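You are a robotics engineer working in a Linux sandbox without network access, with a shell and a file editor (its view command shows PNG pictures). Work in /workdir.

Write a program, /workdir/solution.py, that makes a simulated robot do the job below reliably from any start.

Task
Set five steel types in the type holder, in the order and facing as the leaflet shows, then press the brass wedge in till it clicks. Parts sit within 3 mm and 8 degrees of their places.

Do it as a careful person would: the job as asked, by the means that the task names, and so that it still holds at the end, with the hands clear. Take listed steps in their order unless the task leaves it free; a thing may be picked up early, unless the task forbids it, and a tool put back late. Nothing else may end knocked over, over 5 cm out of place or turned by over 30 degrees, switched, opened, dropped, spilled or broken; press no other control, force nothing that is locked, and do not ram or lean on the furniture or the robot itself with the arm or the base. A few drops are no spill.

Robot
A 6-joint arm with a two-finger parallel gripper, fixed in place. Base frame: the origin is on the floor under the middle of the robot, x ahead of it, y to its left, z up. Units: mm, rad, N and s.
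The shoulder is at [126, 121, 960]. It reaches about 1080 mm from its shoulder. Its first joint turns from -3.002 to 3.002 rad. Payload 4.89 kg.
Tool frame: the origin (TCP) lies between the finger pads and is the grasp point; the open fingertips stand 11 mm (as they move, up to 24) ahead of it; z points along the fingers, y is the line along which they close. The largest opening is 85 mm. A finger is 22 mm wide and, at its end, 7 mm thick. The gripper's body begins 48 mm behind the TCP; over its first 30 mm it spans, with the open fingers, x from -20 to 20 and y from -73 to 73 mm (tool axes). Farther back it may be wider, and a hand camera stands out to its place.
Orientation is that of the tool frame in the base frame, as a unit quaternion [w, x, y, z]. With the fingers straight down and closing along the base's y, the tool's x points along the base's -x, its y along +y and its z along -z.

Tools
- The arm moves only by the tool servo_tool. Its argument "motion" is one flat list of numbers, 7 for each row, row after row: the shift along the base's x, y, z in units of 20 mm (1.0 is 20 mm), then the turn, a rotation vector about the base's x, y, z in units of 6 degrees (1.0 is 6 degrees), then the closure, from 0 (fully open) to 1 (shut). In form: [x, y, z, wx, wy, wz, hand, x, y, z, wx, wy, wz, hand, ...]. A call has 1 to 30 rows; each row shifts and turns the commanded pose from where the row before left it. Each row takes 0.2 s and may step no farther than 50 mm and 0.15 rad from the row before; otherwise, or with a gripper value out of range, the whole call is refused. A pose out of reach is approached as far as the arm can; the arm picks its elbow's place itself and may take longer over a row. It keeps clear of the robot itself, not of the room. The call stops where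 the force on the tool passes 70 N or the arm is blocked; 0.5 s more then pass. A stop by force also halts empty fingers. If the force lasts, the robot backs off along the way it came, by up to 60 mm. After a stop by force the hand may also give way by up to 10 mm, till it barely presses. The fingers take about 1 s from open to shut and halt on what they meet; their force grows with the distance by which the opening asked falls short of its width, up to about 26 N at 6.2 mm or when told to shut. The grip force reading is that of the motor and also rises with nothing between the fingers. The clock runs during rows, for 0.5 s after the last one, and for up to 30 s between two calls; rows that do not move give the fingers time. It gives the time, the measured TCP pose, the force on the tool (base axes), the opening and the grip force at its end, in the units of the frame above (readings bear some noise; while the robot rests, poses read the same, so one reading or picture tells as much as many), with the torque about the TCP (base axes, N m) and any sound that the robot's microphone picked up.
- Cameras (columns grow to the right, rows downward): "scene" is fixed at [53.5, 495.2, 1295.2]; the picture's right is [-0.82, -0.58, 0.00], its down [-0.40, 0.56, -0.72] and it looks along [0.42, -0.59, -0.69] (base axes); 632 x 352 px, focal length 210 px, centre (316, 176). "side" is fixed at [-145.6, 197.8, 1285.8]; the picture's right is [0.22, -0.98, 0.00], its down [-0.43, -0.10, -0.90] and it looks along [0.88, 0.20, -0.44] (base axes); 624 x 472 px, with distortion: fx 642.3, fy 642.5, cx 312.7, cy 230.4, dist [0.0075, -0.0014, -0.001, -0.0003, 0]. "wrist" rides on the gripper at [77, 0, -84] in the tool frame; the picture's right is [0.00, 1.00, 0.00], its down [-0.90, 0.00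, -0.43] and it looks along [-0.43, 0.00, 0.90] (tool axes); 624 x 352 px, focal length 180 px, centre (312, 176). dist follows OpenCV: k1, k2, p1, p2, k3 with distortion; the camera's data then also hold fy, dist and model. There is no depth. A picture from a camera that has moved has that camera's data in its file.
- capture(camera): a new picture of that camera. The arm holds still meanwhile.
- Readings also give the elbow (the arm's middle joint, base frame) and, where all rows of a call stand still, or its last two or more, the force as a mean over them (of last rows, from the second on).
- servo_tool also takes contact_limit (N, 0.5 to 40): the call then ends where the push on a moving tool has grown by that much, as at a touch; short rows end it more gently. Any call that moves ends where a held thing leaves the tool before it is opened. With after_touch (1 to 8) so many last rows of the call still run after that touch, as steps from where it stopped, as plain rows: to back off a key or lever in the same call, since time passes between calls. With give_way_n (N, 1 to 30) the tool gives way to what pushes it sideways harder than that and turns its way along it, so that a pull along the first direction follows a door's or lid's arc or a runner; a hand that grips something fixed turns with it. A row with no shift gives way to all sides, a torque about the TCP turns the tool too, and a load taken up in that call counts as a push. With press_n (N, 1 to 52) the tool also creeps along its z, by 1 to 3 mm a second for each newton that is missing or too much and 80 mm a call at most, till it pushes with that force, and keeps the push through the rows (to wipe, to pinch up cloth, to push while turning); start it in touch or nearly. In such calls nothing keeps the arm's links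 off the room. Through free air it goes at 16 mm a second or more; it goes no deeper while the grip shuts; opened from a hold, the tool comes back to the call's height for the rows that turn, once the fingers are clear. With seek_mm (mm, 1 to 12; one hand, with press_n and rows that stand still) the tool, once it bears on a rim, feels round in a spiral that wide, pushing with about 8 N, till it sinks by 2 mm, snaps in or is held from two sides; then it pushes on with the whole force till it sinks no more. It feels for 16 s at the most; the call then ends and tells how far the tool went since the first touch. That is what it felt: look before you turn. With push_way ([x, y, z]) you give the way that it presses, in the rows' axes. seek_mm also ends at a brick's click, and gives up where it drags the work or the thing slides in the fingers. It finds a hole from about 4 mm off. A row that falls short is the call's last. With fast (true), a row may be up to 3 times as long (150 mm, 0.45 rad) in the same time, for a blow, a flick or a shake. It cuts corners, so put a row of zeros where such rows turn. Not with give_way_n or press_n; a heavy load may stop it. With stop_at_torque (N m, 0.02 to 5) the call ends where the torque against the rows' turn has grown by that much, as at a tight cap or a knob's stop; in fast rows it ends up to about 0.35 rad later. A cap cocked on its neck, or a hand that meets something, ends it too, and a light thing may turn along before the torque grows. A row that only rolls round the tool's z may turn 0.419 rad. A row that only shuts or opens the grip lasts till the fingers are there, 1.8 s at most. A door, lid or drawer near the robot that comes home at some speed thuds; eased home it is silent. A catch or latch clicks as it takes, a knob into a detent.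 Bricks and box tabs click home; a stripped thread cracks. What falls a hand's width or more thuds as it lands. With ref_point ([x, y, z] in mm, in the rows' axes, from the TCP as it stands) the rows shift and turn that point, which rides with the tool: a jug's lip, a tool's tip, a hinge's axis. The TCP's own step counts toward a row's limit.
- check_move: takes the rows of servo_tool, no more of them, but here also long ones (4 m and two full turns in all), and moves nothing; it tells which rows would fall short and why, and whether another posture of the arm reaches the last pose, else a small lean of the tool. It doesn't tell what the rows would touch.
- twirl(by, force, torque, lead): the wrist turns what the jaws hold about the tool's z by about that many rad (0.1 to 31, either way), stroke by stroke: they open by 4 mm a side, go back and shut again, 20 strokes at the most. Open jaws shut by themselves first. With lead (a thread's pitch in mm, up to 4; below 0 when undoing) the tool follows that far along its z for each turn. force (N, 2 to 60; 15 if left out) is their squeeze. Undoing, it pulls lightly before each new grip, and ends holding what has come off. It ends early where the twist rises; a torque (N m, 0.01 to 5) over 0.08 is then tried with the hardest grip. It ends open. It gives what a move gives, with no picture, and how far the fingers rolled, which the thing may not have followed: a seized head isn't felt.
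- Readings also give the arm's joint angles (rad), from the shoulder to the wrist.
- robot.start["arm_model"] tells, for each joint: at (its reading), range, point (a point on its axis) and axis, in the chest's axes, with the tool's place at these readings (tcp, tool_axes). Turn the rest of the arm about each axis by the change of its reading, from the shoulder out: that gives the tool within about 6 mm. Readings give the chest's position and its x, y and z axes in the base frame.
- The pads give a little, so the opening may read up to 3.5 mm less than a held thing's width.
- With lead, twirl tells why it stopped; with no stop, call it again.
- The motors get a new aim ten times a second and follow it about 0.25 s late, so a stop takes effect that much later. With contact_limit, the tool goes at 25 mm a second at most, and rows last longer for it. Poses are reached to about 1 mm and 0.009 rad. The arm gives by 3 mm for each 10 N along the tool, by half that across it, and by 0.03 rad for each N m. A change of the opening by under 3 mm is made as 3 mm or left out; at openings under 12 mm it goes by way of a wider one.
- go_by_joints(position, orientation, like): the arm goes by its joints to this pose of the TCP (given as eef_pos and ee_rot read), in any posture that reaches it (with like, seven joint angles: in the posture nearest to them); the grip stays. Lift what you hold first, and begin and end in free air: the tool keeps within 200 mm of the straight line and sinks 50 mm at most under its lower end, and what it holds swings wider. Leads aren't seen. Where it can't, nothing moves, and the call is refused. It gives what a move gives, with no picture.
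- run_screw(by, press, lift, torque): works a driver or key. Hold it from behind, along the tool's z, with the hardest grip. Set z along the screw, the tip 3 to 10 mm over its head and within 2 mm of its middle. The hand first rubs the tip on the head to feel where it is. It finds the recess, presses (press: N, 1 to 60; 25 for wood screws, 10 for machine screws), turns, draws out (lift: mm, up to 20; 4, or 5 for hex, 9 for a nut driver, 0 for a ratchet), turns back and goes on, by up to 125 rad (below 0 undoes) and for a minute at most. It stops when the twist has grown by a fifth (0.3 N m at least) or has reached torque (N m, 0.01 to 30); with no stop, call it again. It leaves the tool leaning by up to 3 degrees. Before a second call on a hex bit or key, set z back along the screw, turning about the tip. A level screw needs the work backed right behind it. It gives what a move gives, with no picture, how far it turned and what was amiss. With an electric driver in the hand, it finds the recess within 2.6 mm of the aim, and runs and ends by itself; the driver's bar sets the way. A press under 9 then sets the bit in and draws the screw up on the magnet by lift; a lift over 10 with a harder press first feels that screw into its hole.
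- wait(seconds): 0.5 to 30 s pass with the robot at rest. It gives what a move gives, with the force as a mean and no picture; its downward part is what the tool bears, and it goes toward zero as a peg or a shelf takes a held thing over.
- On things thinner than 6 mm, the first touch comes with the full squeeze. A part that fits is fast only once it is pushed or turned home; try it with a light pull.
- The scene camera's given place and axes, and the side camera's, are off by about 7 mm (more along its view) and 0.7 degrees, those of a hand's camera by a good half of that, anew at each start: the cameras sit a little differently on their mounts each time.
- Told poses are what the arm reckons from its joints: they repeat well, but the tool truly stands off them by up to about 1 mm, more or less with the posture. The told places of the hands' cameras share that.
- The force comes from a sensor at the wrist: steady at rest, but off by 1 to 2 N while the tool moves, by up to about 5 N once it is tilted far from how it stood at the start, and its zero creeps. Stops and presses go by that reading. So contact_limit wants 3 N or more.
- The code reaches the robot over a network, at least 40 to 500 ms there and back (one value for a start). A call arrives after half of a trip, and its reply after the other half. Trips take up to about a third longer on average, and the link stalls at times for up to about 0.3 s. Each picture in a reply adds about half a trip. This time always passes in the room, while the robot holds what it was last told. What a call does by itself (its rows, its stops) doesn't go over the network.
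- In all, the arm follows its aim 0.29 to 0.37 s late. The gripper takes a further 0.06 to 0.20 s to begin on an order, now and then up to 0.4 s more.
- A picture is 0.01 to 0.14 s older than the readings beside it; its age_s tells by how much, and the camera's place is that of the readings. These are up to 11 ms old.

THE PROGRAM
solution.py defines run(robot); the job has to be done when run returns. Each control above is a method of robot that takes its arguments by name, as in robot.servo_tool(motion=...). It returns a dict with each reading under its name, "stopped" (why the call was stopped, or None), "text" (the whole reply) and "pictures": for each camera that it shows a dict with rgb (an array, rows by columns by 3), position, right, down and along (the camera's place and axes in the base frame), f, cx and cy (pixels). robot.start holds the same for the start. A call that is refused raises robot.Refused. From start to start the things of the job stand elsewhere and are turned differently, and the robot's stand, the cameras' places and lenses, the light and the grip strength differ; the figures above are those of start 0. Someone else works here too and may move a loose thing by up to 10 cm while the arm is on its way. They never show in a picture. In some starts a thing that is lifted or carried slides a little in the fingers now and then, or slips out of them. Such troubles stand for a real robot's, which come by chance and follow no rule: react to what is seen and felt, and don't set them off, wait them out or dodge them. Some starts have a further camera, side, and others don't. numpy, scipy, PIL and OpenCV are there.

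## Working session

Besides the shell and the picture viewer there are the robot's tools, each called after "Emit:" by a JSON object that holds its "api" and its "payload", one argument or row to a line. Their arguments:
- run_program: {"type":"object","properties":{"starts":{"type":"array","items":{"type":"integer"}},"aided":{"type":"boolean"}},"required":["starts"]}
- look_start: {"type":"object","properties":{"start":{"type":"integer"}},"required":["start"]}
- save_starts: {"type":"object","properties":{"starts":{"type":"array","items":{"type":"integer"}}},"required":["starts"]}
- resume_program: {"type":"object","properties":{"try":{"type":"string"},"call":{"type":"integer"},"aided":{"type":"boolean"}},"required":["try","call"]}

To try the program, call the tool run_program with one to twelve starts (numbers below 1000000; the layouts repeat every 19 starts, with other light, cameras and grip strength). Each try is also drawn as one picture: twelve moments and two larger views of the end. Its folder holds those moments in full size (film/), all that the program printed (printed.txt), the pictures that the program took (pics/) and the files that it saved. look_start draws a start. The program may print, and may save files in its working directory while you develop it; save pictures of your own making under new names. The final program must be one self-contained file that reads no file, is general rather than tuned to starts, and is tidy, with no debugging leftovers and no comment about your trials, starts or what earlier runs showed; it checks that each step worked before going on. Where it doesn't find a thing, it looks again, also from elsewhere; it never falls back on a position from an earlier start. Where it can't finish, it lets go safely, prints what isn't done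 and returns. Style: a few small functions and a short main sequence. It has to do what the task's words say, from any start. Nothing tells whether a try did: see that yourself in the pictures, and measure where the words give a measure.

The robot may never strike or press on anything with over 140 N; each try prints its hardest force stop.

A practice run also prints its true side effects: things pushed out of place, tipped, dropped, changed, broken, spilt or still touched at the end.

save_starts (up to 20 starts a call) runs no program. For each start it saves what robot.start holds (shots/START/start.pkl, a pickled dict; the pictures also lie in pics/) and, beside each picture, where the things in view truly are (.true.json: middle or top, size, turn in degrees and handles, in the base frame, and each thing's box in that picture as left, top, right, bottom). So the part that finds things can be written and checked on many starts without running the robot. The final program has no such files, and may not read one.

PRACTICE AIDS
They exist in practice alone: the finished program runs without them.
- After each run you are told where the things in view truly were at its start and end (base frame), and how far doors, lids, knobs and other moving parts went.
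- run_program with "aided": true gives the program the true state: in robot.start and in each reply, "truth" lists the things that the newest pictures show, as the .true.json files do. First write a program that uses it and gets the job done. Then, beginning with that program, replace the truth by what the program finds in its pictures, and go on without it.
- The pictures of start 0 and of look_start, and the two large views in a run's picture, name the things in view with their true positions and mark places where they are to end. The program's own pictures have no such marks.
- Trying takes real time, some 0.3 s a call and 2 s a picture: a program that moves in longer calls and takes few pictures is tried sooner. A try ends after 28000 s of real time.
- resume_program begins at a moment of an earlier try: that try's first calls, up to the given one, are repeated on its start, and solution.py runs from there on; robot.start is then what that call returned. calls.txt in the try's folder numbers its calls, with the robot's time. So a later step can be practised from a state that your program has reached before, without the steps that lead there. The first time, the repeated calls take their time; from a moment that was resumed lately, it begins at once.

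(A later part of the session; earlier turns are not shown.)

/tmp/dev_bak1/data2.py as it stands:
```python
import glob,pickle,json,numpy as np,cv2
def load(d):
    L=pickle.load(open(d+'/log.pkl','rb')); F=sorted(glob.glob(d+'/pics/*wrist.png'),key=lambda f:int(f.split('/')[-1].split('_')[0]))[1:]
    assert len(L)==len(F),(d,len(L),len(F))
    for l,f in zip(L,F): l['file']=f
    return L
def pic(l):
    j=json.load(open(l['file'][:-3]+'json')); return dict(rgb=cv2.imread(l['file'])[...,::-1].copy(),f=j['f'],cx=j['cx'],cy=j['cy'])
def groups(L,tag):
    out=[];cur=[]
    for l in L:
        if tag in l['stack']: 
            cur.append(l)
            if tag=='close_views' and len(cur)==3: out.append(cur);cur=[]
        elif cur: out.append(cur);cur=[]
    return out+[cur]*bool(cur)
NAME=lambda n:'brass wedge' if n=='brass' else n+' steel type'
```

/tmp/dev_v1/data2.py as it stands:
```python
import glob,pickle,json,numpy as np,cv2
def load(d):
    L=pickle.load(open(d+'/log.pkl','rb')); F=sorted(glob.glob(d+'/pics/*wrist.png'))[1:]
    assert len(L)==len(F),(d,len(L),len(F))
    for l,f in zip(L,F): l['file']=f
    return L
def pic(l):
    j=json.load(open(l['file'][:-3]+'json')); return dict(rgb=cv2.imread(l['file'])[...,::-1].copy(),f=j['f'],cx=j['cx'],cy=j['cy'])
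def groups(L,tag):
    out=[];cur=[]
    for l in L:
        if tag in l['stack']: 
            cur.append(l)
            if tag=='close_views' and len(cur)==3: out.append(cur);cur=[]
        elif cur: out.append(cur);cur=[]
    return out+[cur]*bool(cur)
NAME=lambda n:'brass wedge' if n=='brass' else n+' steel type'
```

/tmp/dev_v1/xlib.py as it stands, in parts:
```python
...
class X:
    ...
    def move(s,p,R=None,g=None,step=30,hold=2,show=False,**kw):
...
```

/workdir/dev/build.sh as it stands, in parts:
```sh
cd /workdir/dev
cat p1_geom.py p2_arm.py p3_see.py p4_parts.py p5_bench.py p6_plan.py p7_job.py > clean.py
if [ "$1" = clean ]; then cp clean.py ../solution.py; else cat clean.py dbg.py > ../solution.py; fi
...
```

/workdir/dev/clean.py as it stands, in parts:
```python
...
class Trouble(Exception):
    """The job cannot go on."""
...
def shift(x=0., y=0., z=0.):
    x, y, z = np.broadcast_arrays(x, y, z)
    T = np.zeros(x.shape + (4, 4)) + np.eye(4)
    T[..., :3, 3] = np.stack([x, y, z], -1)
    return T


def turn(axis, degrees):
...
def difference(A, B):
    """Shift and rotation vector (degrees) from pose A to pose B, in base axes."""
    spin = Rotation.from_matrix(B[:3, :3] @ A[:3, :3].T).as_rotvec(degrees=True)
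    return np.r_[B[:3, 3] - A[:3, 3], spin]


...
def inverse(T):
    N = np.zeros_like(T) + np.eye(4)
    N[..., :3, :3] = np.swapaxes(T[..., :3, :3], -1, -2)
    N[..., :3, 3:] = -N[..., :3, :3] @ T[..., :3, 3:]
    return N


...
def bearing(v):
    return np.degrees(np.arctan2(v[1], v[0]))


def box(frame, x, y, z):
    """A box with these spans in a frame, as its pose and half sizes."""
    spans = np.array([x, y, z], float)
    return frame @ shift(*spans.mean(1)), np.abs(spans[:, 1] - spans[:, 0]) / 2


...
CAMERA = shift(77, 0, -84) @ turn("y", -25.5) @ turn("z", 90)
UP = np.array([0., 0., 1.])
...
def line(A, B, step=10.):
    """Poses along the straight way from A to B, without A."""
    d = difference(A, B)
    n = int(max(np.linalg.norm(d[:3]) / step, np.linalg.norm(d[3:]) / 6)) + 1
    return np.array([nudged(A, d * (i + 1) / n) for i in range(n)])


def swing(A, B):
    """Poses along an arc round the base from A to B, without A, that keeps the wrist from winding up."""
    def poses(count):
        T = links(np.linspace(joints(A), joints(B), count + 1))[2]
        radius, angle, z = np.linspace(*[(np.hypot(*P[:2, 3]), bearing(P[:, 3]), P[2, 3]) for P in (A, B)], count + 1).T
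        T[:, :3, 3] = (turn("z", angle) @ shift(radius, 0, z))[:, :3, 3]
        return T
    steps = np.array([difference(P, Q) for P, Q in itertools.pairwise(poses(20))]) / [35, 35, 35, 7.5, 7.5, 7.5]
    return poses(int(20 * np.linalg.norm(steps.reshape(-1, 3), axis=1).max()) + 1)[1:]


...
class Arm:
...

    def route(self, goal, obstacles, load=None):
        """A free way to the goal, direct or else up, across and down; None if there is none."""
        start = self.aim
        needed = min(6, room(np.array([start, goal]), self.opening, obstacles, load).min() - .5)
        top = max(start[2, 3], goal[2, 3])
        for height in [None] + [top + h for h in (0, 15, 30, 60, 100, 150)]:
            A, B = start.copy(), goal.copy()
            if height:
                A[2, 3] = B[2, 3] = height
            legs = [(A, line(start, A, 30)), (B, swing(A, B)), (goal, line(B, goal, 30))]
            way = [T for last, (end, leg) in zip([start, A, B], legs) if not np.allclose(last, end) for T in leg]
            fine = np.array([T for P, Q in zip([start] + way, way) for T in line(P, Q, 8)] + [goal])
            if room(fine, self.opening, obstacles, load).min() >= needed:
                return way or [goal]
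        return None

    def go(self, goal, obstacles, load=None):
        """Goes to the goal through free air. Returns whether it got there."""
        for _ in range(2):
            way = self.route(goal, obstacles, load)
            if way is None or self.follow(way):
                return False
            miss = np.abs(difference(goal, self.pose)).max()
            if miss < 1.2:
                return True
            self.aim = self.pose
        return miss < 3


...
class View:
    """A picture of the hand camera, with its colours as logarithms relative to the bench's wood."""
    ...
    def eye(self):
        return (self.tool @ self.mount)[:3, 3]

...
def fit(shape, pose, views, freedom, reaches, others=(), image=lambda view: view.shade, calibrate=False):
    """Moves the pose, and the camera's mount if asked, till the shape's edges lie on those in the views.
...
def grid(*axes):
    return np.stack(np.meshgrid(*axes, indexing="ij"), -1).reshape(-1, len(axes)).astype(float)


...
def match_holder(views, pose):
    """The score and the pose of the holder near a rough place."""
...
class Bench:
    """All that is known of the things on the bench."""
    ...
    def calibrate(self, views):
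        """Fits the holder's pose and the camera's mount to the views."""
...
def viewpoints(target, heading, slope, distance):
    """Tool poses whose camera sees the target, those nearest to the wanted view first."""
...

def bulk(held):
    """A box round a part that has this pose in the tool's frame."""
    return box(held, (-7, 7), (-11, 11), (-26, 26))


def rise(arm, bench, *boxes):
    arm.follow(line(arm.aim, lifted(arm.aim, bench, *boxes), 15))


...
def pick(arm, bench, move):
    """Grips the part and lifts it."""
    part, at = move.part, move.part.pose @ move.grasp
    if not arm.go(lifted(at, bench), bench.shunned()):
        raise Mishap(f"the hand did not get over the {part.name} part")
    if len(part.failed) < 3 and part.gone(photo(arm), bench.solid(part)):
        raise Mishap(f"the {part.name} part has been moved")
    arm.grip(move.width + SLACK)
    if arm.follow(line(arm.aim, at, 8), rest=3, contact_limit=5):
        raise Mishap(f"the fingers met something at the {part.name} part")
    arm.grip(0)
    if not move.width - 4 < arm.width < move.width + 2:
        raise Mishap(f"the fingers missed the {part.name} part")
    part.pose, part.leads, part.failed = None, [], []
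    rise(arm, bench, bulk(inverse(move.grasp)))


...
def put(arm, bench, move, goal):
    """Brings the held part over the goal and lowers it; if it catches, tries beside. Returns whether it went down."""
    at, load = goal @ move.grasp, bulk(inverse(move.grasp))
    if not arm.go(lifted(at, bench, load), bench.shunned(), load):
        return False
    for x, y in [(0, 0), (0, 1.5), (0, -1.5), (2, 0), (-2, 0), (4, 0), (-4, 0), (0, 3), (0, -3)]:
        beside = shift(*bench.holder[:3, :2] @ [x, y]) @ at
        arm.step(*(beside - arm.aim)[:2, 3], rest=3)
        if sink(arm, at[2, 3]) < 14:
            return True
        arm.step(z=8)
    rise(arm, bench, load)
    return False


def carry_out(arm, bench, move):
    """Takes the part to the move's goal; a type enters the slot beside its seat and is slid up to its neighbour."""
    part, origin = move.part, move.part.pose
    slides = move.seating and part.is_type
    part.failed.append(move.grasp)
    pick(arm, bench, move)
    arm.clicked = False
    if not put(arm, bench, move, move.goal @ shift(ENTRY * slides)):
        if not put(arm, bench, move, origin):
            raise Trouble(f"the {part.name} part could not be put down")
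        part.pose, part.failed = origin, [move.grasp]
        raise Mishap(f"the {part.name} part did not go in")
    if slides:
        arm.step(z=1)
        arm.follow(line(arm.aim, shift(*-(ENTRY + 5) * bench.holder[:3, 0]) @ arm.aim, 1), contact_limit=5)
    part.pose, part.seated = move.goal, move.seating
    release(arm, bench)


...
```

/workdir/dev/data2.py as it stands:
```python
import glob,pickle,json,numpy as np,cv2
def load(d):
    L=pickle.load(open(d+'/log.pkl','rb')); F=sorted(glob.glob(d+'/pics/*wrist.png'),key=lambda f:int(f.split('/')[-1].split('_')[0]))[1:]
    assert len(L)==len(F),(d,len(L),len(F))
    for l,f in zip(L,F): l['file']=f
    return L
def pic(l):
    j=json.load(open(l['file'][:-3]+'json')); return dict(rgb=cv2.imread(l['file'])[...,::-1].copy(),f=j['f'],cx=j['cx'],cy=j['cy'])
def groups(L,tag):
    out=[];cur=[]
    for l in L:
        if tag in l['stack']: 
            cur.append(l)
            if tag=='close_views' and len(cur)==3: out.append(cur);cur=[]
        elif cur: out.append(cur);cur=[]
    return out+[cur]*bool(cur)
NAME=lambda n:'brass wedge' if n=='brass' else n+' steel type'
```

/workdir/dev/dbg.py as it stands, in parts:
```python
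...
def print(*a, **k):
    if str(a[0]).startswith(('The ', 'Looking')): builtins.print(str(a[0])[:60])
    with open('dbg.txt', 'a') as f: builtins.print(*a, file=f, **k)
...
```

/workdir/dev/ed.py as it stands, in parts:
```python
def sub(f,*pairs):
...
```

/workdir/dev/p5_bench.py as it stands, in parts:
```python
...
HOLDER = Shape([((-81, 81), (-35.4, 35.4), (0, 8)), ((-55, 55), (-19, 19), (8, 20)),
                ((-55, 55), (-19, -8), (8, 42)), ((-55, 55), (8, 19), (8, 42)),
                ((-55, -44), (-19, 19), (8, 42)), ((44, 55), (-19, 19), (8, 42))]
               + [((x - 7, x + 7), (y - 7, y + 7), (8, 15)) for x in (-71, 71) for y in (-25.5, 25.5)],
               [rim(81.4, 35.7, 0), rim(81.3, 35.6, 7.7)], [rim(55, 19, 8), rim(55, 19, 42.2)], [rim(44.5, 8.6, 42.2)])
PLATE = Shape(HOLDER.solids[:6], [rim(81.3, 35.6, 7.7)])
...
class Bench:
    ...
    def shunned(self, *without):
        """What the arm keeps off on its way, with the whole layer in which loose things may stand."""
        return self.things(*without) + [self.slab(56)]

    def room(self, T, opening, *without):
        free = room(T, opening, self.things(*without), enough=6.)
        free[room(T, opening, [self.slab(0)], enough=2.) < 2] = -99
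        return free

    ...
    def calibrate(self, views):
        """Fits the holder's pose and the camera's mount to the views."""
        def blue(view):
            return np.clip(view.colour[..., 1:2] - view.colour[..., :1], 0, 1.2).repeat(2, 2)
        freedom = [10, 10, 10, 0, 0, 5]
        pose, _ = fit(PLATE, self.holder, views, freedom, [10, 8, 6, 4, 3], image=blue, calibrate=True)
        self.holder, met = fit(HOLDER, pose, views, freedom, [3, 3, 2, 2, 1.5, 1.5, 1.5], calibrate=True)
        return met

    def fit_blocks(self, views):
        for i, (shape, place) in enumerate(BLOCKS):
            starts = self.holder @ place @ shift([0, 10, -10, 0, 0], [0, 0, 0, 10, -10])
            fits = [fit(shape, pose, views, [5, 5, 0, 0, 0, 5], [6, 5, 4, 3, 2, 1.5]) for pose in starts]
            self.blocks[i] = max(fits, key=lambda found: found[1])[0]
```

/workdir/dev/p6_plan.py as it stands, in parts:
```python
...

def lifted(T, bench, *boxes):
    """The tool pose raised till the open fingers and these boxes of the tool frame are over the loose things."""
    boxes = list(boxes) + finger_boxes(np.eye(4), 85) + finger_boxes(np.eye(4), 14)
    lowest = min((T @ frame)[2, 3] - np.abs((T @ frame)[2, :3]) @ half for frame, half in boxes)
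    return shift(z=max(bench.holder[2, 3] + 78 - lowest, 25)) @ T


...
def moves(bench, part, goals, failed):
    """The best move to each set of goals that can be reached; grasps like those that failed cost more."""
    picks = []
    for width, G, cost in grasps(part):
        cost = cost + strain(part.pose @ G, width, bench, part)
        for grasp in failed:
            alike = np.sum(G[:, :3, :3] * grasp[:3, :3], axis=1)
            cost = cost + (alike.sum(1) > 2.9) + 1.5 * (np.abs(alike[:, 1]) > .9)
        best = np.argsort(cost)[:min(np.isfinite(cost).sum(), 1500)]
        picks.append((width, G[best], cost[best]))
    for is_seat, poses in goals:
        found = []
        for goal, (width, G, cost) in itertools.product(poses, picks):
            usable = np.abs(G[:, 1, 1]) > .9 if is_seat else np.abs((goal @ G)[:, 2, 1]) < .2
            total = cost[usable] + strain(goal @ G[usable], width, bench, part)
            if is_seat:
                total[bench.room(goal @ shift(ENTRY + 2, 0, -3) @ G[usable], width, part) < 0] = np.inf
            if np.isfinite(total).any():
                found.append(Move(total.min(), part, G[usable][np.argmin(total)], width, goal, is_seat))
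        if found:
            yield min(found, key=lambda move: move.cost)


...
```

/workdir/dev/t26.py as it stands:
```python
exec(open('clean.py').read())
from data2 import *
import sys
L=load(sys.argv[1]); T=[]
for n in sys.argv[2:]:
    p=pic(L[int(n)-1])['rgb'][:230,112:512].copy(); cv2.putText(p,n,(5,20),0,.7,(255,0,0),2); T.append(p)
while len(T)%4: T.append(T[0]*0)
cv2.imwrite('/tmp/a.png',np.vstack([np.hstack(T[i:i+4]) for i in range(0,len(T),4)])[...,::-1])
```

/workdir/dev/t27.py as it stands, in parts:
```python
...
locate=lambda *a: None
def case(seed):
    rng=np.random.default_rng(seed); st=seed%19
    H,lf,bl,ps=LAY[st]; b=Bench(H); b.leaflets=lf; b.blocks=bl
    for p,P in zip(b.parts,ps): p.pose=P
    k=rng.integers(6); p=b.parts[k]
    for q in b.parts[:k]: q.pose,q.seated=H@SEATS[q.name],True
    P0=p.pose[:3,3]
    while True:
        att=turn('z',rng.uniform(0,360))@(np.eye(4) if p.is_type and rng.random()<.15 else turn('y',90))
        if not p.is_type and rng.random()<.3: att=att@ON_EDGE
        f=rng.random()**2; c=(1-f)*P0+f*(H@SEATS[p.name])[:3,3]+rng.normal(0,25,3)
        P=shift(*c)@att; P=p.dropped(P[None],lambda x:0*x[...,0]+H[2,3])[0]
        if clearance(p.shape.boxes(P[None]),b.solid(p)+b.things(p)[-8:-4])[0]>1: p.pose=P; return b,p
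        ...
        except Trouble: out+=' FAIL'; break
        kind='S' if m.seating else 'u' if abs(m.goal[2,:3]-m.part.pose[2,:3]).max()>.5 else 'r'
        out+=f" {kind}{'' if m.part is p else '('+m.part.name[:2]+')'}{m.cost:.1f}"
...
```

Emit:
{"api": "run_program", "payload": {
  "starts": [112,109,96,42,67,3,26,98],
  "aided": true
}}

```text
start 112: the program ran to its end; ended at 645 s after 244 calls; force stops 0; side effects: none; picture: runs/020_start112/film.png
truly, at the start (base frame, mm): white steel type middle [771.0, 528.0, 764.0], turned 39.0 degrees; blue steel type middle [741.0, 350.0, 764.0], turned 5.0 degrees; green steel type middle [621.0, 322.0, 764.0], turned -24.0 degrees; yellow steel type middle [646.0, 579.0, 764.0], turned 112.0 degrees; red steel type middle [560.0, 526.0, 764.0], turned -81.0 degrees; brass wedge middle [729.0, 568.0, 747.0], turned -81.0 degrees; steel tyre middle [120.0, 453.0, 752.0], turned 0.0 degrees; brass cage middle [205.0, 498.0, 749.0], turned 10.0 degrees; flanged inner race middle [200.0, 398.0, 758.0], turned 0.0 degrees; leaflet middle [315.0, 727.0, 873.0], turned 0.0 degrees; bearing roller middle [429.0, 463.0, 756.0], turned 0.0 degrees; bearing roller middle [429.0, 423.0, 756.0], turned 0.0 degrees; bearing roller middle [429.0, 383.0, 756.0], turned 0.0 degrees; black end plate middle [435.0, 543.0, 744.0], turned 180.0 degrees
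truly, at the end (base frame, mm): white steel type middle [744.0, 453.0, 784.0], turned 0.0 degrees; blue steel type middle [758.0, 453.0, 784.0], turned 0.0 degrees; green steel type middle [772.0, 453.0, 784.0], turned 0.0 degrees; yellow steel type middle [786.0, 453.0, 784.0], turned 0.0 degrees; red steel type middle [800.0, 453.0, 784.0], turned 0.0 degrees; brass wedge middle [816.0, 453.0, 786.0], turned -180.0 degrees; orange steel type middle [957.0, 449.0, 770.0], turned 0.0 degrees; wedge block middle [830.0, 558.0, 752.0], turned 0.0 degrees; type block middle [935.0, 473.0, 751.0], turned 0.0 degrees; type block middle [625.0, 473.0, 751.0], turned 0.0 degrees; pink steel type middle [957.0, 497.0, 770.0], turned -90.0 degrees; purple steel type middle [603.0, 497.0, 770.0], turned 0.0 degrees; bearing roller middle [471.0, 383.0, 756.0], turned 0.0 degrees; bearing roller middle [471.0, 423.0, 756.0], turned 0.0 degrees; bearing roller middle [471.0, 463.0, 756.0], turned 0.0 degrees; leaflet middle [908.0, 733.0, 873.0], turned 6.0 degrees
The five types are set and the wedge has clicked in.

start 109: the program ran to its end; ended at 666 s after 288 calls; force stops 0; side effects: none; picture: runs/020_start109/film.png
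truly, at the start (base frame, mm): white steel type middle [490.0, 385.0, 764.0], turned 105.0 degrees; blue steel type middle [708.0, 369.0, 764.0], turned -71.0 degrees; green steel type middle [459.0, 563.0, 764.0], turned 50.0 degrees; yellow steel type middle [615.0, 552.0, 764.0], turned 152.0 degrees; red steel type middle [694.0, 381.0, 747.0], turned 58.0 degrees; brass wedge middle [574.0, 350.0, 747.0], turned -43.0 degrees
truly, at the end (base frame, mm): white steel type middle [594.0, 453.0, 784.0], turned 0.0 degrees; blue steel type middle [608.0, 453.0, 784.0], turned 0.0 degrees; green steel type middle [622.0, 453.0, 784.0], turned 0.0 degrees; yellow steel type middle [636.0, 453.0, 784.0], turned 0.0 degrees; red steel type middle [650.0, 453.0, 784.0], turned 0.0 degrees; brass wedge middle [666.0, 453.0, 786.0], turned 0.0 degrees; orange steel type middle [807.0, 449.0, 770.0], turned 0.0 degrees; wedge block middle [680.0, 558.0, 752.0], turned 0.0 degrees; type block middle [475.0, 473.0, 751.0], turned 0.0 degrees; type block middle [785.0, 473.0, 751.0], turned 0.0 degrees; purple steel type middle [453.0, 497.0, 770.0], turned 0.0 degrees; pink steel type middle [807.0, 497.0, 770.0], turned -90.0 degrees; leaflet middle [680.0, 709.0, 873.0], turned -1.0 degrees; bearing roller middle [321.0, 383.0, 756.0], turned 0.0 degrees; bearing roller middle [321.0, 423.0, 756.0], turned 0.0 degrees; bearing roller middle [321.0, 463.0, 756.0], turned 0.0 degrees
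Looking again: the part slipped out.
The five types are set and the wedge has clicked in.

start 96: the program ran to its end; ended at 8537 s after 3010 calls; force stops 0; side effects: none; picture: runs/020_start96/film.png
truly, at the start (base frame, mm): white steel type middle [807.0, 568.0, 764.0], turned 57.0 degrees; blue steel type middle [791.0, 369.0, 764.0], turned -136.0 degrees; green steel type middle [709.0, 336.0, 764.0], turned -170.0 degrees; yellow steel type middle [674.0, 423.0, 772.0], turned 104.0 degrees; red steel type middle [567.0, 550.0, 764.0], turned -46.0 degrees; brass wedge middle [695.0, 520.0, 747.0], turned -9.0 degrees; bearing roller middle [371.0, 383.0, 756.0], turned 0.0 degrees; bearing roller middle [329.0, 383.0, 756.0], turned 0.0 degrees; bearing roller middle [371.0, 423.0, 756.0], turned 0.0 degrees; bearing roller middle [329.0, 423.0, 756.0], turned 0.0 degrees; roller block middle [350.0, 423.0, 746.0], turned 0.0 degrees; bearing roller middle [371.0, 463.0, 756.0], turned 0.0 degrees; bearing roller middle [329.0, 463.0, 756.0], turned 0.0 degrees; purple steel type middle [503.0, 497.0, 770.0], turned 0.0 degrees; black end plate middle [335.0, 543.0, 744.0], turned 180.0 degrees; type block middle [525.0, 473.0, 751.0], turned 0.0 degrees
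truly, at the end (base frame, mm): white steel type middle [644.0, 453.0, 784.0], turned 0.0 degrees; blue steel type middle [800.0, 330.0, 747.0], turned -91.0 degrees; green steel type middle [709.0, 336.0, 764.0], turned -170.0 degrees; yellow steel type middle [556.0, 339.0, 764.0], turned 0.0 degrees; red steel type middle [567.0, 550.0, 764.0], turned -46.0 degrees; brass wedge middle [695.0, 520.0, 747.0], turned -9.0 degrees; wedge block middle [725.0, 552.0, 752.0], turned -4.0 degrees; orange steel type middle [857.0, 449.0, 770.0], turned 0.0 degrees; type block middle [525.0, 473.0, 751.0], turned 0.0 degrees; type block middle [835.0, 473.0, 751.0], turned 0.0 degrees; purple steel type middle [503.0, 497.0, 770.0], turned 0.0 degrees; pink steel type middle [857.0, 497.0, 770.0], turned -90.0 degrees; leaflet middle [731.0, 733.0, 873.0], turned 6.0 degrees; bearing roller middle [371.0, 383.0, 756.0], turned 0.0 degrees; bearing roller middle [371.0, 423.0, 756.0], turned 0.0 degrees; bearing roller middle [371.0, 463.0, 756.0], turned 0.0 degrees
Looking again: the part slipped out.
Looking again: the blue part did not go in.
Looking again: the fingers missed the blue part.
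Looking again: the blue part did not go in.
Looking again: the blue part did not go in.
Looking again: the blue part did not go in.
Looking again: the blue part did not go in.
Looking again: the blue part did not go in.
Looking again: the blue part did not go in.
Looking again: the part slipped out.
Looking again: the blue part did not go in.
Looking again: the part slipped out.
Looking again: the blue part did not go in.
Looking again: the blue part did not go in.
Looking again: the blue part did not go in.
Looking again: the blue part did not go in.
Looking again: the blue part did not go in.
Looking again: the blue part did not go in.
Looking again: the blue part did not go in.
Looking again: the blue part did not go in.
Looking again: the part slipped out.
Looking again: the part slipped out.
Looking again: the blue part did not go in.
Looking again: the blue part did not go in.
Looking again: the blue part did not go in.
Looking again: the blue part did not go in.
Looking again: the blue part did not go in.
Looking again: the blue part did not go in.
Looking again: the blue part did not go in.
Looking again: the blue part did not go in.
Looking again: the blue part did not go in.
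Looking again: the blue part did not go in.
Looking again: the blue part did not go in.
Looking again: the blue part did not go in.
Looking again: the blue part did not go in.
Looking again: the blue part did not go in.
Looking again: the blue part did not go in.
Looking again: the blue part did not go in.
Looking again: the blue part did not go in.
Looking again: the blue part did not go in.
Looking again: the blue part did not go in.
Looking again: the blue part did not go in.
Looking again: the blue part did not go in.
Looking again: the part slipped out.
Looking again: the blue part did not go in.
Looking again: the blue part did not go in.
Looking again: the blue part did not go in.
Looking again: the blue part did not go in.
Looking again: the part slipped out.
Looking again: the part slipped out.
Looking again: the blue part did not go in.
Looking again: the part slipped out.
Looking again: the blue part did not go in.
Looking again: the blue part did not go in.
Looking again: the blue part did not go in.
Looking again: the blue part did not go in.
The job is not done: too many tries. Parts not set: blue, gr

start 42: the program ran to its end; ended at 464 s after 173 calls; force stops 0; side effects: none; picture: runs/020_start42/film.png
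truly, at the start (base frame, mm): white steel type middle [581.0, 471.0, 747.0], turned -95.0 degrees; blue steel type middle [719.0, 437.0, 772.0], turned -146.0 degrees; green steel type middle [631.0, 353.0, 764.0], turned 110.0 degrees; yellow steel type middle [638.0, 548.0, 764.0], turned 149.0 degrees; red steel type middle [676.0, 293.0, 764.0], turned -14.0 degrees; brass wedge middle [594.0, 526.0, 747.0], turned -92.0 degrees; purple steel type middle [503.0, 447.0, 770.0], turned 0.0 degrees; type block middle [525.0, 423.0, 751.0], turned 0.0 degrees; bearing roller middle [371.0, 333.0, 756.0], turned 0.0 degrees; bearing roller middle [371.0, 373.0, 756.0], turned 0.0 degrees; bearing roller middle [371.0, 413.0, 756.0], turned 0.0 degrees; roller block middle [350.0, 373.0, 746.0], turned 0.0 degrees; bearing roller middle [329.0, 373.0, 756.0], turned 0.0 degrees; bearing roller middle [329.0, 413.0, 756.0], turned 0.0 degrees; wedge block middle [730.0, 508.0, 752.0], turned 0.0 degrees
truly, at the end (base frame, mm): white steel type middle [581.0, 471.0, 747.0], turned -95.0 degrees; blue steel type middle [719.0, 437.0, 772.0], turned -146.0 degrees; green steel type middle [631.0, 353.0, 764.0], turned 110.0 degrees; yellow steel type middle [638.0, 548.0, 764.0], turned 149.0 degrees; red steel type middle [676.0, 293.0, 764.0], turned -14.0 degrees; brass wedge middle [594.0, 526.0, 747.0], turned -92.0 degrees; wedge block middle [730.0, 508.0, 752.0], turned 0.0 degrees; pink steel type middle [857.0, 447.0, 770.0], turned -90.0 degrees; type block middle [835.0, 423.0, 751.0], turned 0.0 degrees; orange steel type middle [857.0, 399.0, 770.0], turned 0.0 degrees; purple steel type middle [503.0, 447.0, 770.0], turned 0.0 degrees; type block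 middle [525.0, 423.0, 751.0], turned 0.0 degrees; leaflet middle [658.0, 723.0, 873.0], turned 5.0 degrees; bearing roller middle [371.0, 413.0, 756.0], turned 0.0 degrees; bearing roller middle [371.0, 373.0, 756.0], turned 0.0 degrees; bearing roller middle [371.0, 333.0, 756.0], turned 0.0 degrees
The job is not done: the blue part was not found. Parts not

start 67: the program ran to its end; ended at 955 s after 401 calls; force stops 0; side effects: none; picture: runs/020_start67/film.png
truly, at the start (base frame, mm): white steel type middle [488.0, -602.0, 764.0], turned -69.0 degrees; blue steel type middle [372.0, -647.0, 772.0], turned 130.0 degrees; green steel type middle [437.0, -669.0, 772.0], turned -94.0 degrees; yellow steel type middle [346.0, -803.0, 764.0], turned 39.0 degrees; red steel type middle [264.0, -748.0, 764.0], turned -130.0 degrees; brass wedge middle [546.0, -628.0, 747.0], turned -44.0 degrees
truly, at the end (base frame, mm): white steel type middle [403.0, -644.0, 784.0], turned -90.0 degrees; blue steel type middle [403.0, -658.0, 784.0], turned -90.0 degrees; green steel type middle [403.0, -672.0, 784.0], turned -90.0 degrees; yellow steel type middle [404.0, -686.0, 784.0], turned -90.0 degrees; red steel type middle [403.0, -700.0, 784.0], turned -90.0 degrees; brass wedge middle [403.0, -716.0, 786.0], turned 90.0 degrees; orange steel type middle [399.0, -857.0, 770.0], turned -90.0 degrees; wedge block middle [508.0, -730.0, 752.0], turned -90.0 degrees; type block middle [423.0, -525.0, 751.0], turned -90.0 degrees; type block middle [423.0, -835.0, 751.0], turned -90.0 degrees; purple steel type middle [447.0, -503.0, 770.0], turned -90.0 degrees; pink steel type middle [447.0, -857.0, 770.0], turned -180.0 degrees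; bearing roller middle [333.0, -371.0, 756.0], turned -90.0 degrees; bearing roller middle [373.0, -371.0, 756.0], turned -90.0 degrees; bearing roller middle [413.0, -371.0, 756.0], turned -90.0 degrees; leaflet middle [713.0, -747.0, 873.0], turned -93.0 degrees
Looking again: the part slipped out.
Looking again: the part slipped out.
The five types are set and the wedge has clicked in.

start 3: the program ran to its end; ended at 618 s after 274 calls; force stops 0; side effects: none; picture: runs/020_start3/film.png
truly, at the start (base frame, mm): white steel type middle [568.0, 635.0, 764.0], turned -157.0 degrees; blue steel type middle [788.0, 647.0, 764.0], turned 177.0 degrees; green steel type middle [791.0, 406.0, 764.0], turned 85.0 degrees; yellow steel type middle [631.0, 618.0, 764.0], turned 176.0 degrees; red steel type middle [800.0, 353.0, 764.0], turned 11.0 degrees; brass wedge middle [704.0, 450.0, 750.0], turned -86.0 degrees; bearing roller middle [371.0, 433.0, 756.0], turned 0.0 degrees; bearing roller middle [329.0, 433.0, 756.0], turned 0.0 degrees; bearing roller middle [371.0, 473.0, 756.0], turned 0.0 degrees; type block middle [525.0, 523.0, 751.0], turned 0.0 degrees; roller block middle [350.0, 473.0, 746.0], turned 0.0 degrees; bearing roller middle [329.0, 473.0, 756.0], turned 0.0 degrees; purple steel type middle [503.0, 547.0, 770.0], turned 0.0 degrees; bearing roller middle [371.0, 513.0, 756.0], turned 0.0 degrees; bearing roller middle [329.0, 513.0, 756.0], turned 0.0 degrees
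truly, at the end (base frame, mm): white steel type middle [644.0, 503.0, 784.0], turned 0.0 degrees; blue steel type middle [658.0, 503.0, 784.0], turned 0.0 degrees; green steel type middle [672.0, 503.0, 784.0], turned 0.0 degrees; yellow steel type middle [686.0, 503.0, 784.0], turned 0.0 degrees; red steel type middle [700.0, 503.0, 784.0], turned 0.0 degrees; brass wedge middle [716.0, 503.0, 786.0], turned -180.0 degrees; orange steel type middle [857.0, 499.0, 770.0], turned 0.0 degrees; wedge block middle [730.0, 608.0, 752.0], turned 0.0 degrees; type block middle [525.0, 523.0, 751.0], turned 0.0 degrees; type block middle [835.0, 523.0, 751.0], turned 0.0 degrees; purple steel type middle [503.0, 547.0, 770.0], turned 0.0 degrees; pink steel type middle [857.0, 547.0, 770.0], turned -90.0 degrees; bearing roller middle [371.0, 433.0, 756.0], turned 0.0 degrees; bearing roller middle [371.0, 473.0, 756.0], turned 0.0 degrees; bearing roller middle [371.0, 513.0, 756.0], turned 0.0 degrees; roller block middle [350.0, 473.0, 746.0], turned 0.0 degrees
The five types are set and the wedge has clicked in.

start 26: the program ran to its end; ended at 2027 s after 729 calls; force stops 0; side effects: none; picture: runs/020_start26/film.png
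truly, at the start (base frame, mm): white steel type middle [637.0, 517.0, 747.0], turned 104.0 degrees; blue steel type middle [702.0, 380.0, 764.0], turned -160.0 degrees; green steel type middle [612.0, 588.0, 764.0], turned -156.0 degrees; yellow steel type middle [545.0, 308.0, 764.0], turned -177.0 degrees; red steel type middle [491.0, 556.0, 764.0], turned 99.0 degrees; brass wedge middle [440.0, 561.0, 747.0], turned -102.0 degrees
truly, at the end (base frame, mm): white steel type middle [594.0, 453.0, 784.0], turned 0.0 degrees; blue steel type middle [608.0, 453.0, 784.0], turned 0.0 degrees; green steel type middle [622.0, 453.0, 784.0], turned 0.0 degrees; yellow steel type middle [636.0, 453.0, 784.0], turned 0.0 degrees; red steel type middle [650.0, 453.0, 784.0], turned 0.0 degrees; brass wedge middle [666.0, 453.0, 786.0], turned 180.0 degrees; orange steel type middle [807.0, 449.0, 770.0], turned 0.0 degrees; wedge block middle [680.0, 558.0, 752.0], turned 0.0 degrees; type block middle [475.0, 473.0, 751.0], turned 0.0 degrees; type block middle [785.0, 473.0, 751.0], turned 0.0 degrees; purple steel type middle [453.0, 497.0, 770.0], turned 0.0 degrees; pink steel type middle [807.0, 497.0, 770.0], turned -90.0 degrees; bearing roller middle [321.0, 383.0, 756.0], turned 0.0 degrees; bearing roller middle [321.0, 423.0, 756.0], turned 0.0 degrees; bearing roller middle [321.0, 463.0, 756.0], turned 0.0 degrees; leaflet middle [706.0, 745.0, 873.0], turned 3.0 degrees
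Looking again: the part slipped out.
Looking again: the part slipped out.
Looking again: the part slipped out.
Looking again: the part slipped out.
Looking again: the fingers missed the white part.
Looking again: the part slipped out.
Looking again: the fingers met something at the brass part.
Looking again: the part slipped out.
Looking again: the part slipped out.
The five types are set and the wedge has clicked in.

start 98: the program ran to its end; ended at 787 s after 348 calls; force stops 0; side effects: none; picture: runs/020_start98/film.png
truly, at the start (base frame, mm): white steel type middle [568.0, 634.0, 764.0], turned -157.0 degrees; blue steel type middle [788.0, 647.0, 764.0], turned 177.0 degrees; green steel type middle [792.0, 405.0, 764.0], turned 85.0 degrees; yellow steel type middle [631.0, 618.0, 764.0], turned 176.0 degrees; red steel type middle [800.0, 353.0, 764.0], turned 11.0 degrees; brass wedge middle [704.0, 449.0, 750.0], turned -86.0 degrees
truly, at the end (base frame, mm): white steel type middle [644.0, 503.0, 784.0], turned 0.0 degrees; blue steel type middle [658.0, 503.0, 784.0], turned 0.0 degrees; green steel type middle [672.0, 503.0, 784.0], turned 0.0 degrees; yellow steel type middle [686.0, 502.0, 784.0], turned 0.0 degrees; red steel type middle [700.0, 502.0, 784.0], turned 0.0 degrees; brass wedge middle [716.0, 503.0, 786.0], turned 0.0 degrees; orange steel type middle [857.0, 499.0, 770.0], turned 0.0 degrees; wedge block middle [732.0, 609.0, 752.0], turned 0.0 degrees; type block middle [835.0, 523.0, 751.0], turned 0.0 degrees; type block middle [525.0, 523.0, 751.0], turned 0.0 degrees; pink steel type middle [857.0, 547.0, 770.0], turned -90.0 degrees; purple steel type middle [503.0, 547.0, 770.0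], turned 0.0 degrees; bearing roller middle [371.0, 433.0, 756.0], turned 0.0 degrees; bearing roller middle [371.0, 473.0, 756.0], turned 0.0 degrees; bearing roller middle [371.0, 513.0, 756.0], turned 0.0 degrees; roller block middle [350.0, 473.0, 746.0], turned 0.0 degrees
Looking again: the part slipped out.
The five types are set and the wedge has clicked in.
```

```bash
cd /workdir; head -50 runs/020_start96/dbg.txt | cut -c1-150; echo; cat runs/020_start42/dbg.txt | cut -c1-150 | head -20
```

```text
holder [681.4 452.4 744. ] 0.0 pics 4 t 18.1
  found white e3.2 blue e2.6 green e1.8 yellow e1.9 red e2.0 brass e2.0
survey 12 [681.1 453.2 741.7] -0.1 mount [ 0.8 -1.   3.6 -0.1 -0.   0.1] cpu 47
  inspect True yellow e1.8 score 0.26 yaw err -0 [ -6.5 -30.6  32. ] pic 19
  plan yellow seat=False cost -2.7 w14 tilt 0/0 tip [ -9.   0. -11.] goal [-125. -115.   24.] cpu 2
  in hand err [ 0.  -0.  -2.7] tilt 0 yaw 0.0 w 14.1 pic 21
    sink 1.3 [ 0.  -0.1  0.9]
  inspect True white e2.5 score 0.36 yaw err 0 [127.1 115.9  24.1] pic 24
  plan white seat=True cost -1.6 w14 tilt 10/9 tip [-1.3  0.   4.9] goal [-36.  -0.  44.] cpu 1
  in hand err [-0.6 -0.2 -3.2] tilt 0 yaw 0.0 w 14.1 pic 26
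    sink 1.8 [ 0.1 -0.4  0.4]
  inspect True blue e2.1 score 0.30 yaw err -0 [111.1 -83.2  24. ] pic 31
  plan blue seat=True cost -0.7 w14 tilt 0/0 tip [9. 0. 3.] goal [-22.  -0.  44.] cpu 1
  REPLY 250.5 stopped in row 6: the held thing left the tool; the commande {}
Looking again: the part slipped out.
  found blue e2.5 green e1.8 yellow e2.0 red e1.6 brass e1.9
  inspect True blue e2.6 score 0.31  [122.9 -48.7   7. ] pic 49
  plan blue seat=False cost -2.7 w14 tilt 0/0 tip [ 4.  0. -3.] goal [ 115. -125.    7.] cpu 2
  in hand err [ 2.   0.6 -2. ] tilt 90 yaw -90.0 w 14.1 pic 51
    sink -0.1 [-0.5 -0.5  0.8]
  inspect True blue e2.7 score 0.38  [ 115.2 -124.8    7. ] pic 54
  plan blue seat=False cost 0.1 w14 tilt 20/70 tip [ 1.   0.  -0.2] goal [ 115. -125.   24.] cpu 1
  go False [ -2.5  19.4  -6.  -91.2  51.9 -90.5] [-1. 75. 22. 42. 37. 29.]
  in hand err [ 1.1 -0.4 -2. ] tilt 90 yaw -90.0 w 14.1 pic 56
    sink -0.3 [-1.2 -0.8  0.5]
Looking again: the blue part did not go in.
  found blue e2.3 green e1.8 yellow e2.2 red e1.9 brass e2.1
  inspect True blue e2.5 score 0.34  [ 114.9 -124.3    7. ] pic 73
  plan blue seat=False cost 2.6 w14 tilt 20/70 tip [ 1.   0.  -0.2] goal [ 115. -125.   24.] cpu 1
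Looking again: the fingers missed the blue part.
  found blue e2.8 green e1.9 yellow e2.3 red e2.1 brass e2.0
  inspect True blue e2.6 score 0.38  [ 172.2 -146.9    7. ] pic 91
  plan blue seat=False cost -0.9 w48 tilt 0/0 tip [4.3 0.3 0. ] goal [ 115. -125.    7.] cpu 2
  in hand err [ 3.2 -0.5 -0.7] tilt 90 yaw -90.0 w 48.0 pic 92
    sink 1.1 [-0.7 -0.8 -0.1]
  inspect True blue e2.5 score 0.40  [ 115.9 -124.9    7. ] pic 95
  plan blue seat=False cost 0.1 w14 tilt 20/70 tip [ 1.   0.  -0.2] goal [ 115. -125.   24.] cpu 1
  go False [ -1.7  19.7  -5.8 -91.1  52.1 -90.2] [-1. 75. 22. 42. 37. 29.]
  in hand err [ 2.3  0.2 -0.8] tilt 90 yaw -90.0 w 14.1 pic 97
    sink 0.7 [-1.5 -0.9 -0.3]
Looking again: the blue part did not go in.
  found blue e2.7 green e1.7 yellow e2.2 red e1.8 brass e2.1
  inspect True blue e2.7 score 0.32  [ 116.2 -124.     7. ] pic 114
  plan blue seat=False cost 2.6 w14 tilt 20/70 tip [ 1.   0.  -0.2] goal [ 115. -125.   24.] cpu 1
  go False [ -1.6  19.7  -5.6 -91.   51.9 -90.6] [-1. 75. 22. 42. 37. 29.]
  in hand err [ 1.5  0.2 -2. ] tilt 90 yaw -90.0 w 14.1 pic 116
    sink -0.0 [-1.5 -1.1  0.7]
Looking again: the blue part did not go in.
  found blue e2.1 green e1.9 yellow e2.2 red e1.9 brass e2.0
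  inspect True blue e2.2 score 0.30  [ 116.4 -123.9    7. ] pic 133

holder [676.2 393.4 742. ] 0.0 pics 4 t 15.5
  found white e14.4 blue e14.4 green e14.5 yellow e15.8 red e14.5 brass e14.2
survey 12 [679.5 403.  754.4] 0.1 mount [ 3.3  8.3  2.9 -0.9 -0.1  0.2] cpu 48
  inspect False blue e14.4 score 0.08 yaw err -178 [38.9 33.9 32. ] pic 19
  found white e14.4 blue e14.5 green e14.5 yellow e14.4 red e14.5 brass e14.1
  inspect False blue e14.5 score 0.06 yaw err 179 [37.9 33.9 32. ] pic 34
  found white e14.4 blue e14.4 green e14.4 yellow e14.5 red e14.4 brass e16.2
  inspect False blue e14.4 score 0.06 yaw err 175 [40.  33.3 32. ] pic 49
  found white e14.4 blue e14.4 green e14.4 yellow e12.7 red e14.4 brass e14.1
  inspect False blue e14.4 score 0.07 yaw err -167 [39.1 34.4 32. ] pic 64
  found white e244.9 blue e14.4 green e14.4 yellow e14.4 red e14.4 brass e12.3
  inspect False blue e14.4 score 0.06 yaw err -96 [39.9 33.4 32. ] pic 79
The job is not done: the blue part was not found. Parts not set: white, blue, green, yellow, red, brass.
END t 464.2 pics 79 cpu 226 
  white [-98.4  68.1  -7.4] -95.0 90 
  blue [39.6 33.9 17.6] -146.0 0 
  green [-48.5 -49.9   9.6] 110.0 0 
  yellow [-41.3 145.1   9.6] 149.0 0 
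  red [  -3.6 -110.     9.6] -14.0 0 
  brass [-85.3 123.1  -7.4] -92.0 90
```

```bash
cd /workdir/dev; export OMP_NUM_THREADS=1 OPENBLAS_NUM_THREADS=1; python t26.py ../runs/020_start42 2 3 4 5 9 14 17 19; cat > t30.py <<'E'
exec(open('clean.py').read())
from data2 import *
import sys,time
np.set_printoptions(precision=1,suppress=True)
d='../runs/020_start42'; L=load(d); V=[View(pic(l),l['tool']) for l in groups(L,'overview')[0]]
V0=[View(pic(l),l['tool']) for l in L[1:4]]
for P in (shift(676.2,393.4,742),shift(680,403,740)):
    for W in (V0,V):
        View.mount=CAMERA; t=time.time(); s,Q=match_holder(W,P); print(len(W),round(s,2),Q[:3,3],round(bearing(Q[:,0]),1),round(time.time()-t))
for P in (shift(676.2,393.4,742),shift(680,403,740),Q):
    View.mount=CAMERA; b=Bench(P); t=time.time(); met=b.calibrate(V); print(round(met,2),b.holder[:3,3],difference(np.eye(4),inverse(CAMERA)@View.mount),round(time.time()-t,1))
E
python t30.py
```

```text
3 0.55 [679.7 396.9 731. ] 0.0 0
12 0.43 [681.7 399.9 740. ] -1.0 0
3 0.55 [680. 397. 732.] 0.0 0
12 0.43 [680.5 400.5 740. ] -3.0 0
0.31 [679.5 403.  754.3] [ 3.2  7.9  3.  -0.9 -0.1  0.2] 0.5
0.32 [679.5 402.9 752.4] [ 3.2 10.4  3.8 -0.3 -0.1  0.2] 0.5
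0.45 [680.  403.3 739.7] [ 3.9  4.1 13.7  0.2 -0.2 -0. ] 0.5
```

View /tmp/a.png

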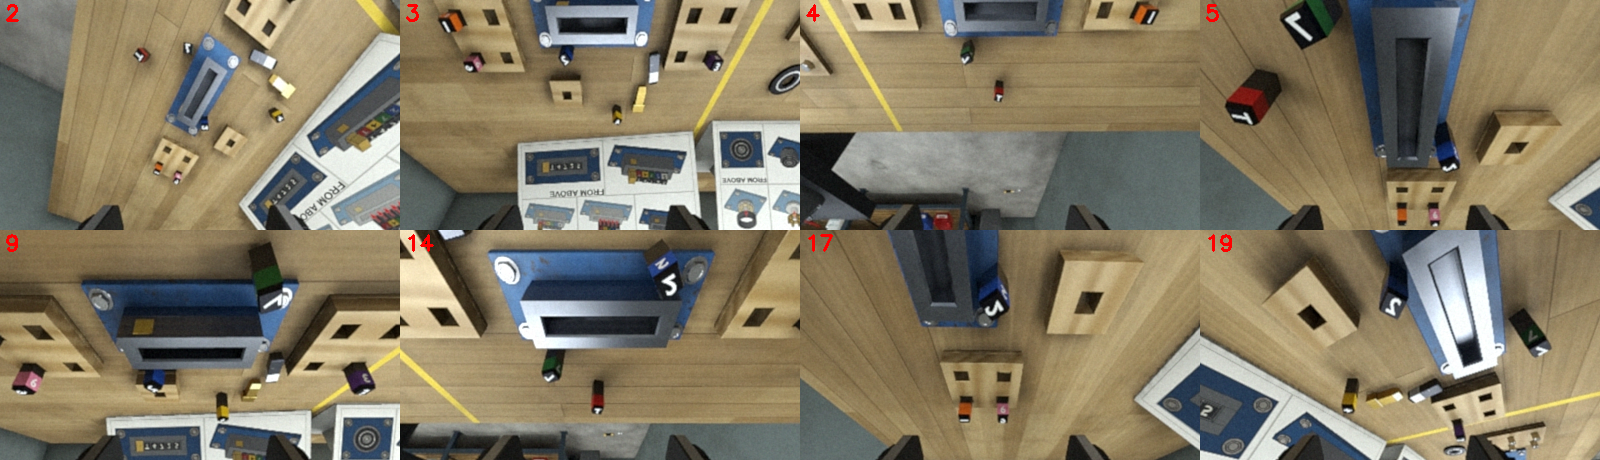

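```bash
cd /workdir/dev; export OMP_NUM_THREADS=1 OPENBLAS_NUM_THREADS=1; cat > t31.py <<'E'
exec(open('clean.py').read())
from data2 import *
import sys,time,re
np.set_printoptions(precision=1,suppress=True)
D=sorted(glob.glob('../runs/01[5-9]_start*')+glob.glob('../runs/020_start*'))[int(sys.argv[1])::2]
for d in D:
    try: L=pickle.load(open(d+'/log.pkl','rb'))
    except: continue
    F=sorted(glob.glob(d+'/pics/*wrist.png'),key=lambda f:int(f.split('/')[-1].split('_')[0]))[1:]
    for l,f in zip(L,F): l['file']=f
    G=groups(L,'overview')
    if not G: continue
    V=[View(pic(l),l['tool']) for l in G[0]]; P=G[0][0]['holder']; R=[]
    if P is None: continue
    for dz,mz in grid([0,-10,10],[0,-11,11]):
        View.mount=CAMERA@shift(z=mz); b=Bench(shift(z=dz)@P); met=b.calibrate(V); R.append((met,b.holder[2,3],difference(np.eye(4),inverse(CAMERA)@View.mount)[:3]))
    m,z,mt=max(R,key=lambda r:r[0]); ok=''.join('+' if abs(r[1]-z)<2.5 else '-' for r in R); bad=max([r[0] for r in R if abs(r[1]-z)>2.5]+[0])
    print(d[8:].replace('start',''),f'{m:.2f}/{bad:.2f} {z-740:.1f} {mt[2]:.0f}',ok,flush=True)
E
(timeout 570 python t31.py 0 > /tmp/m0.txt 2>&1 &) ; timeout 570 python t31.py 1 > /tmp/m1.txt 2>&1; sleep 5; cat /tmp/m0.txt /tmp/m1.txt | sed 's/0\././g;s/+++++++++//' | tr '\n' ';'
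```

```text
016_18 .59/.27 1.8 -9 +++++-+++;016_23 .50/.00 1.1 1 ;016_4 .43/.30 .9 -0 +++++-+++;017_32 .50/.00 .4 2 ;017_42 .46/.32 1.4 13 +-+++++-+;017_51 .44/.00 .5 -0 ;017_67 .59/.35 1.7 7 +++++++-+;018_101 .50/.00 .7 -10 ;018_103 .61/.00 1.2 -2 ;018_95 .43/.30 -.7 -2 +++++++-+;018_97 .51/.00 .1 -2 ;018_99 .48/.00 .5 -1 ;019_106 .57/.37 -.0 3 +++++++-+;019_108 .48/.00 1.8 1 ;019_110 .58/.00 1.3 -5 ;019_112 .51/.00 1.4 -3 ;020_109 .55/.37 .3 -6 +++++++-+;020_26 .66/.46 1.4 4 +-+++++-+;020_42 .45/.31 -.2 14 --++++--+;020_96 .58/.39 2.0 4 +++++++-+;016_20 .47/.39 2.1 5 +-++++--+;016_26 .65/.46 .9 4 +-++++--+;016_3 .59/.00 .8 0 ;017_22 .51/.00 .1 -4 ;017_37 .49/.00 .8 3 ;017_45 .63/.36 1.3 6 +++++++-+;017_48 .54/.31 .9 4 +++++++-+;017_54 .54/.00 .7 -2 ;018_100 .60/.40 .6 -5 +++++++-+;018_102 .49/.32 2.0 -2 +++++++-+;018_104 .63/.00 .4 -3 ;018_96 .57/.00 1.5 3 ;018_98 .66/.42 1.0 -2 +++++++-+;019_105 .65/.42 .3 -4 +++++++-+;019_107 .66/.00 .6 -4 ;019_109 .56/.37 .5 -7 +++++++-+;019_111 .62/.00 -.7 -7 ;019_113 .53/.00 -.2 3 ;020_112 .50/.00 1.2 -3 ;020_3 .59/.00 .1 1 ;020_67 .58/.37 2.0 7 +++++++-+;020_98 .67/.42 1.1 -2 +++++++-+;
```

```bash
cd /workdir/dev; export OMP_NUM_THREADS=1 OPENBLAS_NUM_THREADS=1; python - <<'E'
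from ed import sub
sub('p5_bench.py',
(('        freedom = [10, 10','    def fit_blocks'),'''        freedom, fits = [10, 10, 10, 0, 0, 5], []
        for high, deep in grid([0, -10, 10], [0, -11, 11]):
            View.mount, pose = CAMERA @ shift(z=deep), shift(z=high) @ self.holder
            pose, _ = fit(PLATE, pose, views, freedom, [10, 8, 6, 4, 3], image=blue, calibrate=True)
            fits.append((*fit(HOLDER, pose, views, freedom, [3, 3, 2, 2, 1.5, 1.5, 1.5], calibrate=True), View.mount))
        self.holder, met, View.mount = max(fits, key=lambda found: found[1])
        return met

'''))
sub('p1_geom.py',
('def swing(A, B):','def swing(A, B, inward):'),
('''    """Poses along an arc round the base from A to B, without A, that keeps the wrist from winding up."""''',
 '''    """Poses from A to B, without A, that keep the wrist from winding up, on an arc round the base that bows inward."""'''),
('''        T[:, :3, 3] = (turn("z", angle) @ shift(radius, 0, z))''','''        radius -= inward * np.sin(np.linspace(0, np.pi, count + 1))
        T[:, :3, 3] = (turn("z", angle) @ shift(radius, 0, z))'''))
open('p1_geom.py','a').write('''

def route(start, goal, opening, obstacles, load=None):
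    """A free way to the goal, direct or else up, across and down; None if there is none."""
    needed = min(6, room(np.array([start, goal]), opening, obstacles, load).min() - .5)
    top = max(start[2, 3], goal[2, 3])
    for inward, height in itertools.product((0, 50, 120), [None] + [top + h for h in (0, 15, 30, 60, 100, 150)]):
        A, B = start.copy(), goal.copy()
        if height:
            A[2, 3] = B[2, 3] = height
        legs = [(A, line(start, A, 30)), (B, swing(A, B, inward)), (goal, line(B, goal, 30))]
        way = [T for last, (end, leg) in zip([start, A, B], legs) if not np.allclose(last, end) for T in leg]
        fine = np.array([T for P, Q in zip([start] + way, way) for T in line(P, Q, 8)] + [goal])
        if room(fine, opening, obstacles, load).min() >= needed:
            return way or [goal]
    return None
''')
sub('p2_arm.py',(('    def route(','    def go('),''),
('self.route(goal, obstacles, load)','route(self.aim, goal, self.opening, obstacles, load)'))
sub('p7_job.py',(('def bulk(','def rise('),''),
('''    part.failed.append(move.grasp)
''','''    failed = part.failed = part.failed + [move.grasp]
    if len(failed) > 9:
        raise Trouble(f"the {part.name} part could not be moved")
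'''),('origin, [move.grasp]','origin, failed'),
('rise(arm, bench, bulk(inverse(move.grasp)))','rise(arm, bench, bulk(move.grasp))'),
('goal @ move.grasp, bulk(inverse(move.grasp))','goal @ move.grasp, bulk(move.grasp)'))
sub('p6_plan.py',
('def lifted(','''def bulk(grasp):
    """A box, in the tool's frame, round a part that is held by this grasp."""
    return box(inverse(grasp), (-7, 7), (-11, 11), (-26, 26))


def lifted('''),
('''        if found:
            yield min(found, key=lambda move: move.cost)
''','''        for move in sorted(found, key=lambda move: move.cost):
            ends = [lifted(pose @ move.grasp, bench, bulk(move.grasp)) for pose in (part.pose, move.goal)]
            if route(*ends, 0, bench.shunned(part), bulk(move.grasp)):
                yield move
                break
'''))
sub('t27.py',("def case(","""_r=route; CNT=collections.Counter()
_sw=swing
def swing(A,B,i): CNT['last']=i; return _sw(A,B,i)
def route(*a):
    r=_r(*a); CNT[CNT['last'] if r else 'none']+=1; return r
def case("""),("        kind='S'","""        top=lifted(m.part.pose@m.grasp,b); tg=m.part.pose[:3,3]+8*UP; ob=b.shunned(); vp=viewpoints(tg,bearing(tg)+np.random.choice(np.arange(-180,180,30)),35,135); vp=vp[room(vp,85,ob)>8]
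        if room(top[None],85,ob)[0]<0: out+=' TOPBAD'
        if len(vp) and not _r(vp[0],top,85,ob): out+=' NOAPPROACH'
        kind='S'"""),("flush=True)","flush=True)\n    if seed%100<2: print('CNT',dict(CNT),flush=True)"))
E
sh build.sh; awk 'length>120' clean.py
(timeout 560 python t27.py 0 500 2 > /tmp/m0.txt 2>&1 &) ; timeout 560 python t27.py 1 500 2 > /tmp/m1.txt 2>&1; cat /tmp/m0.txt /tmp/m1.txt | wc -l; cat /tmp/m0.txt /tmp/m1.txt | grep -cE ' r-?[0-9]';  cat /tmp/m0.txt /tmp/m1.txt | grep -E 'FAIL|LOOP|Error|TOPBAD|NOAPP|CNT' | head -50
```

```text
1265 clean.py
298
97
CNT {'last': 0, 0: 2}
CNT {'last': 0, 0: 123}
160 L8 white [99. 29.  7.] a-103: r(gr)-2.9 r(ye)-3.0 FAIL 16s
CNT {'last': 0, 0: 243}
CNT {'last': 0, 0: 3}
CNT {'last': 0, 0: 125}
CNT {'last': 0, 0: 249}
269 L3 brass [60. 54. 10.] a161: FAIL 1s
```

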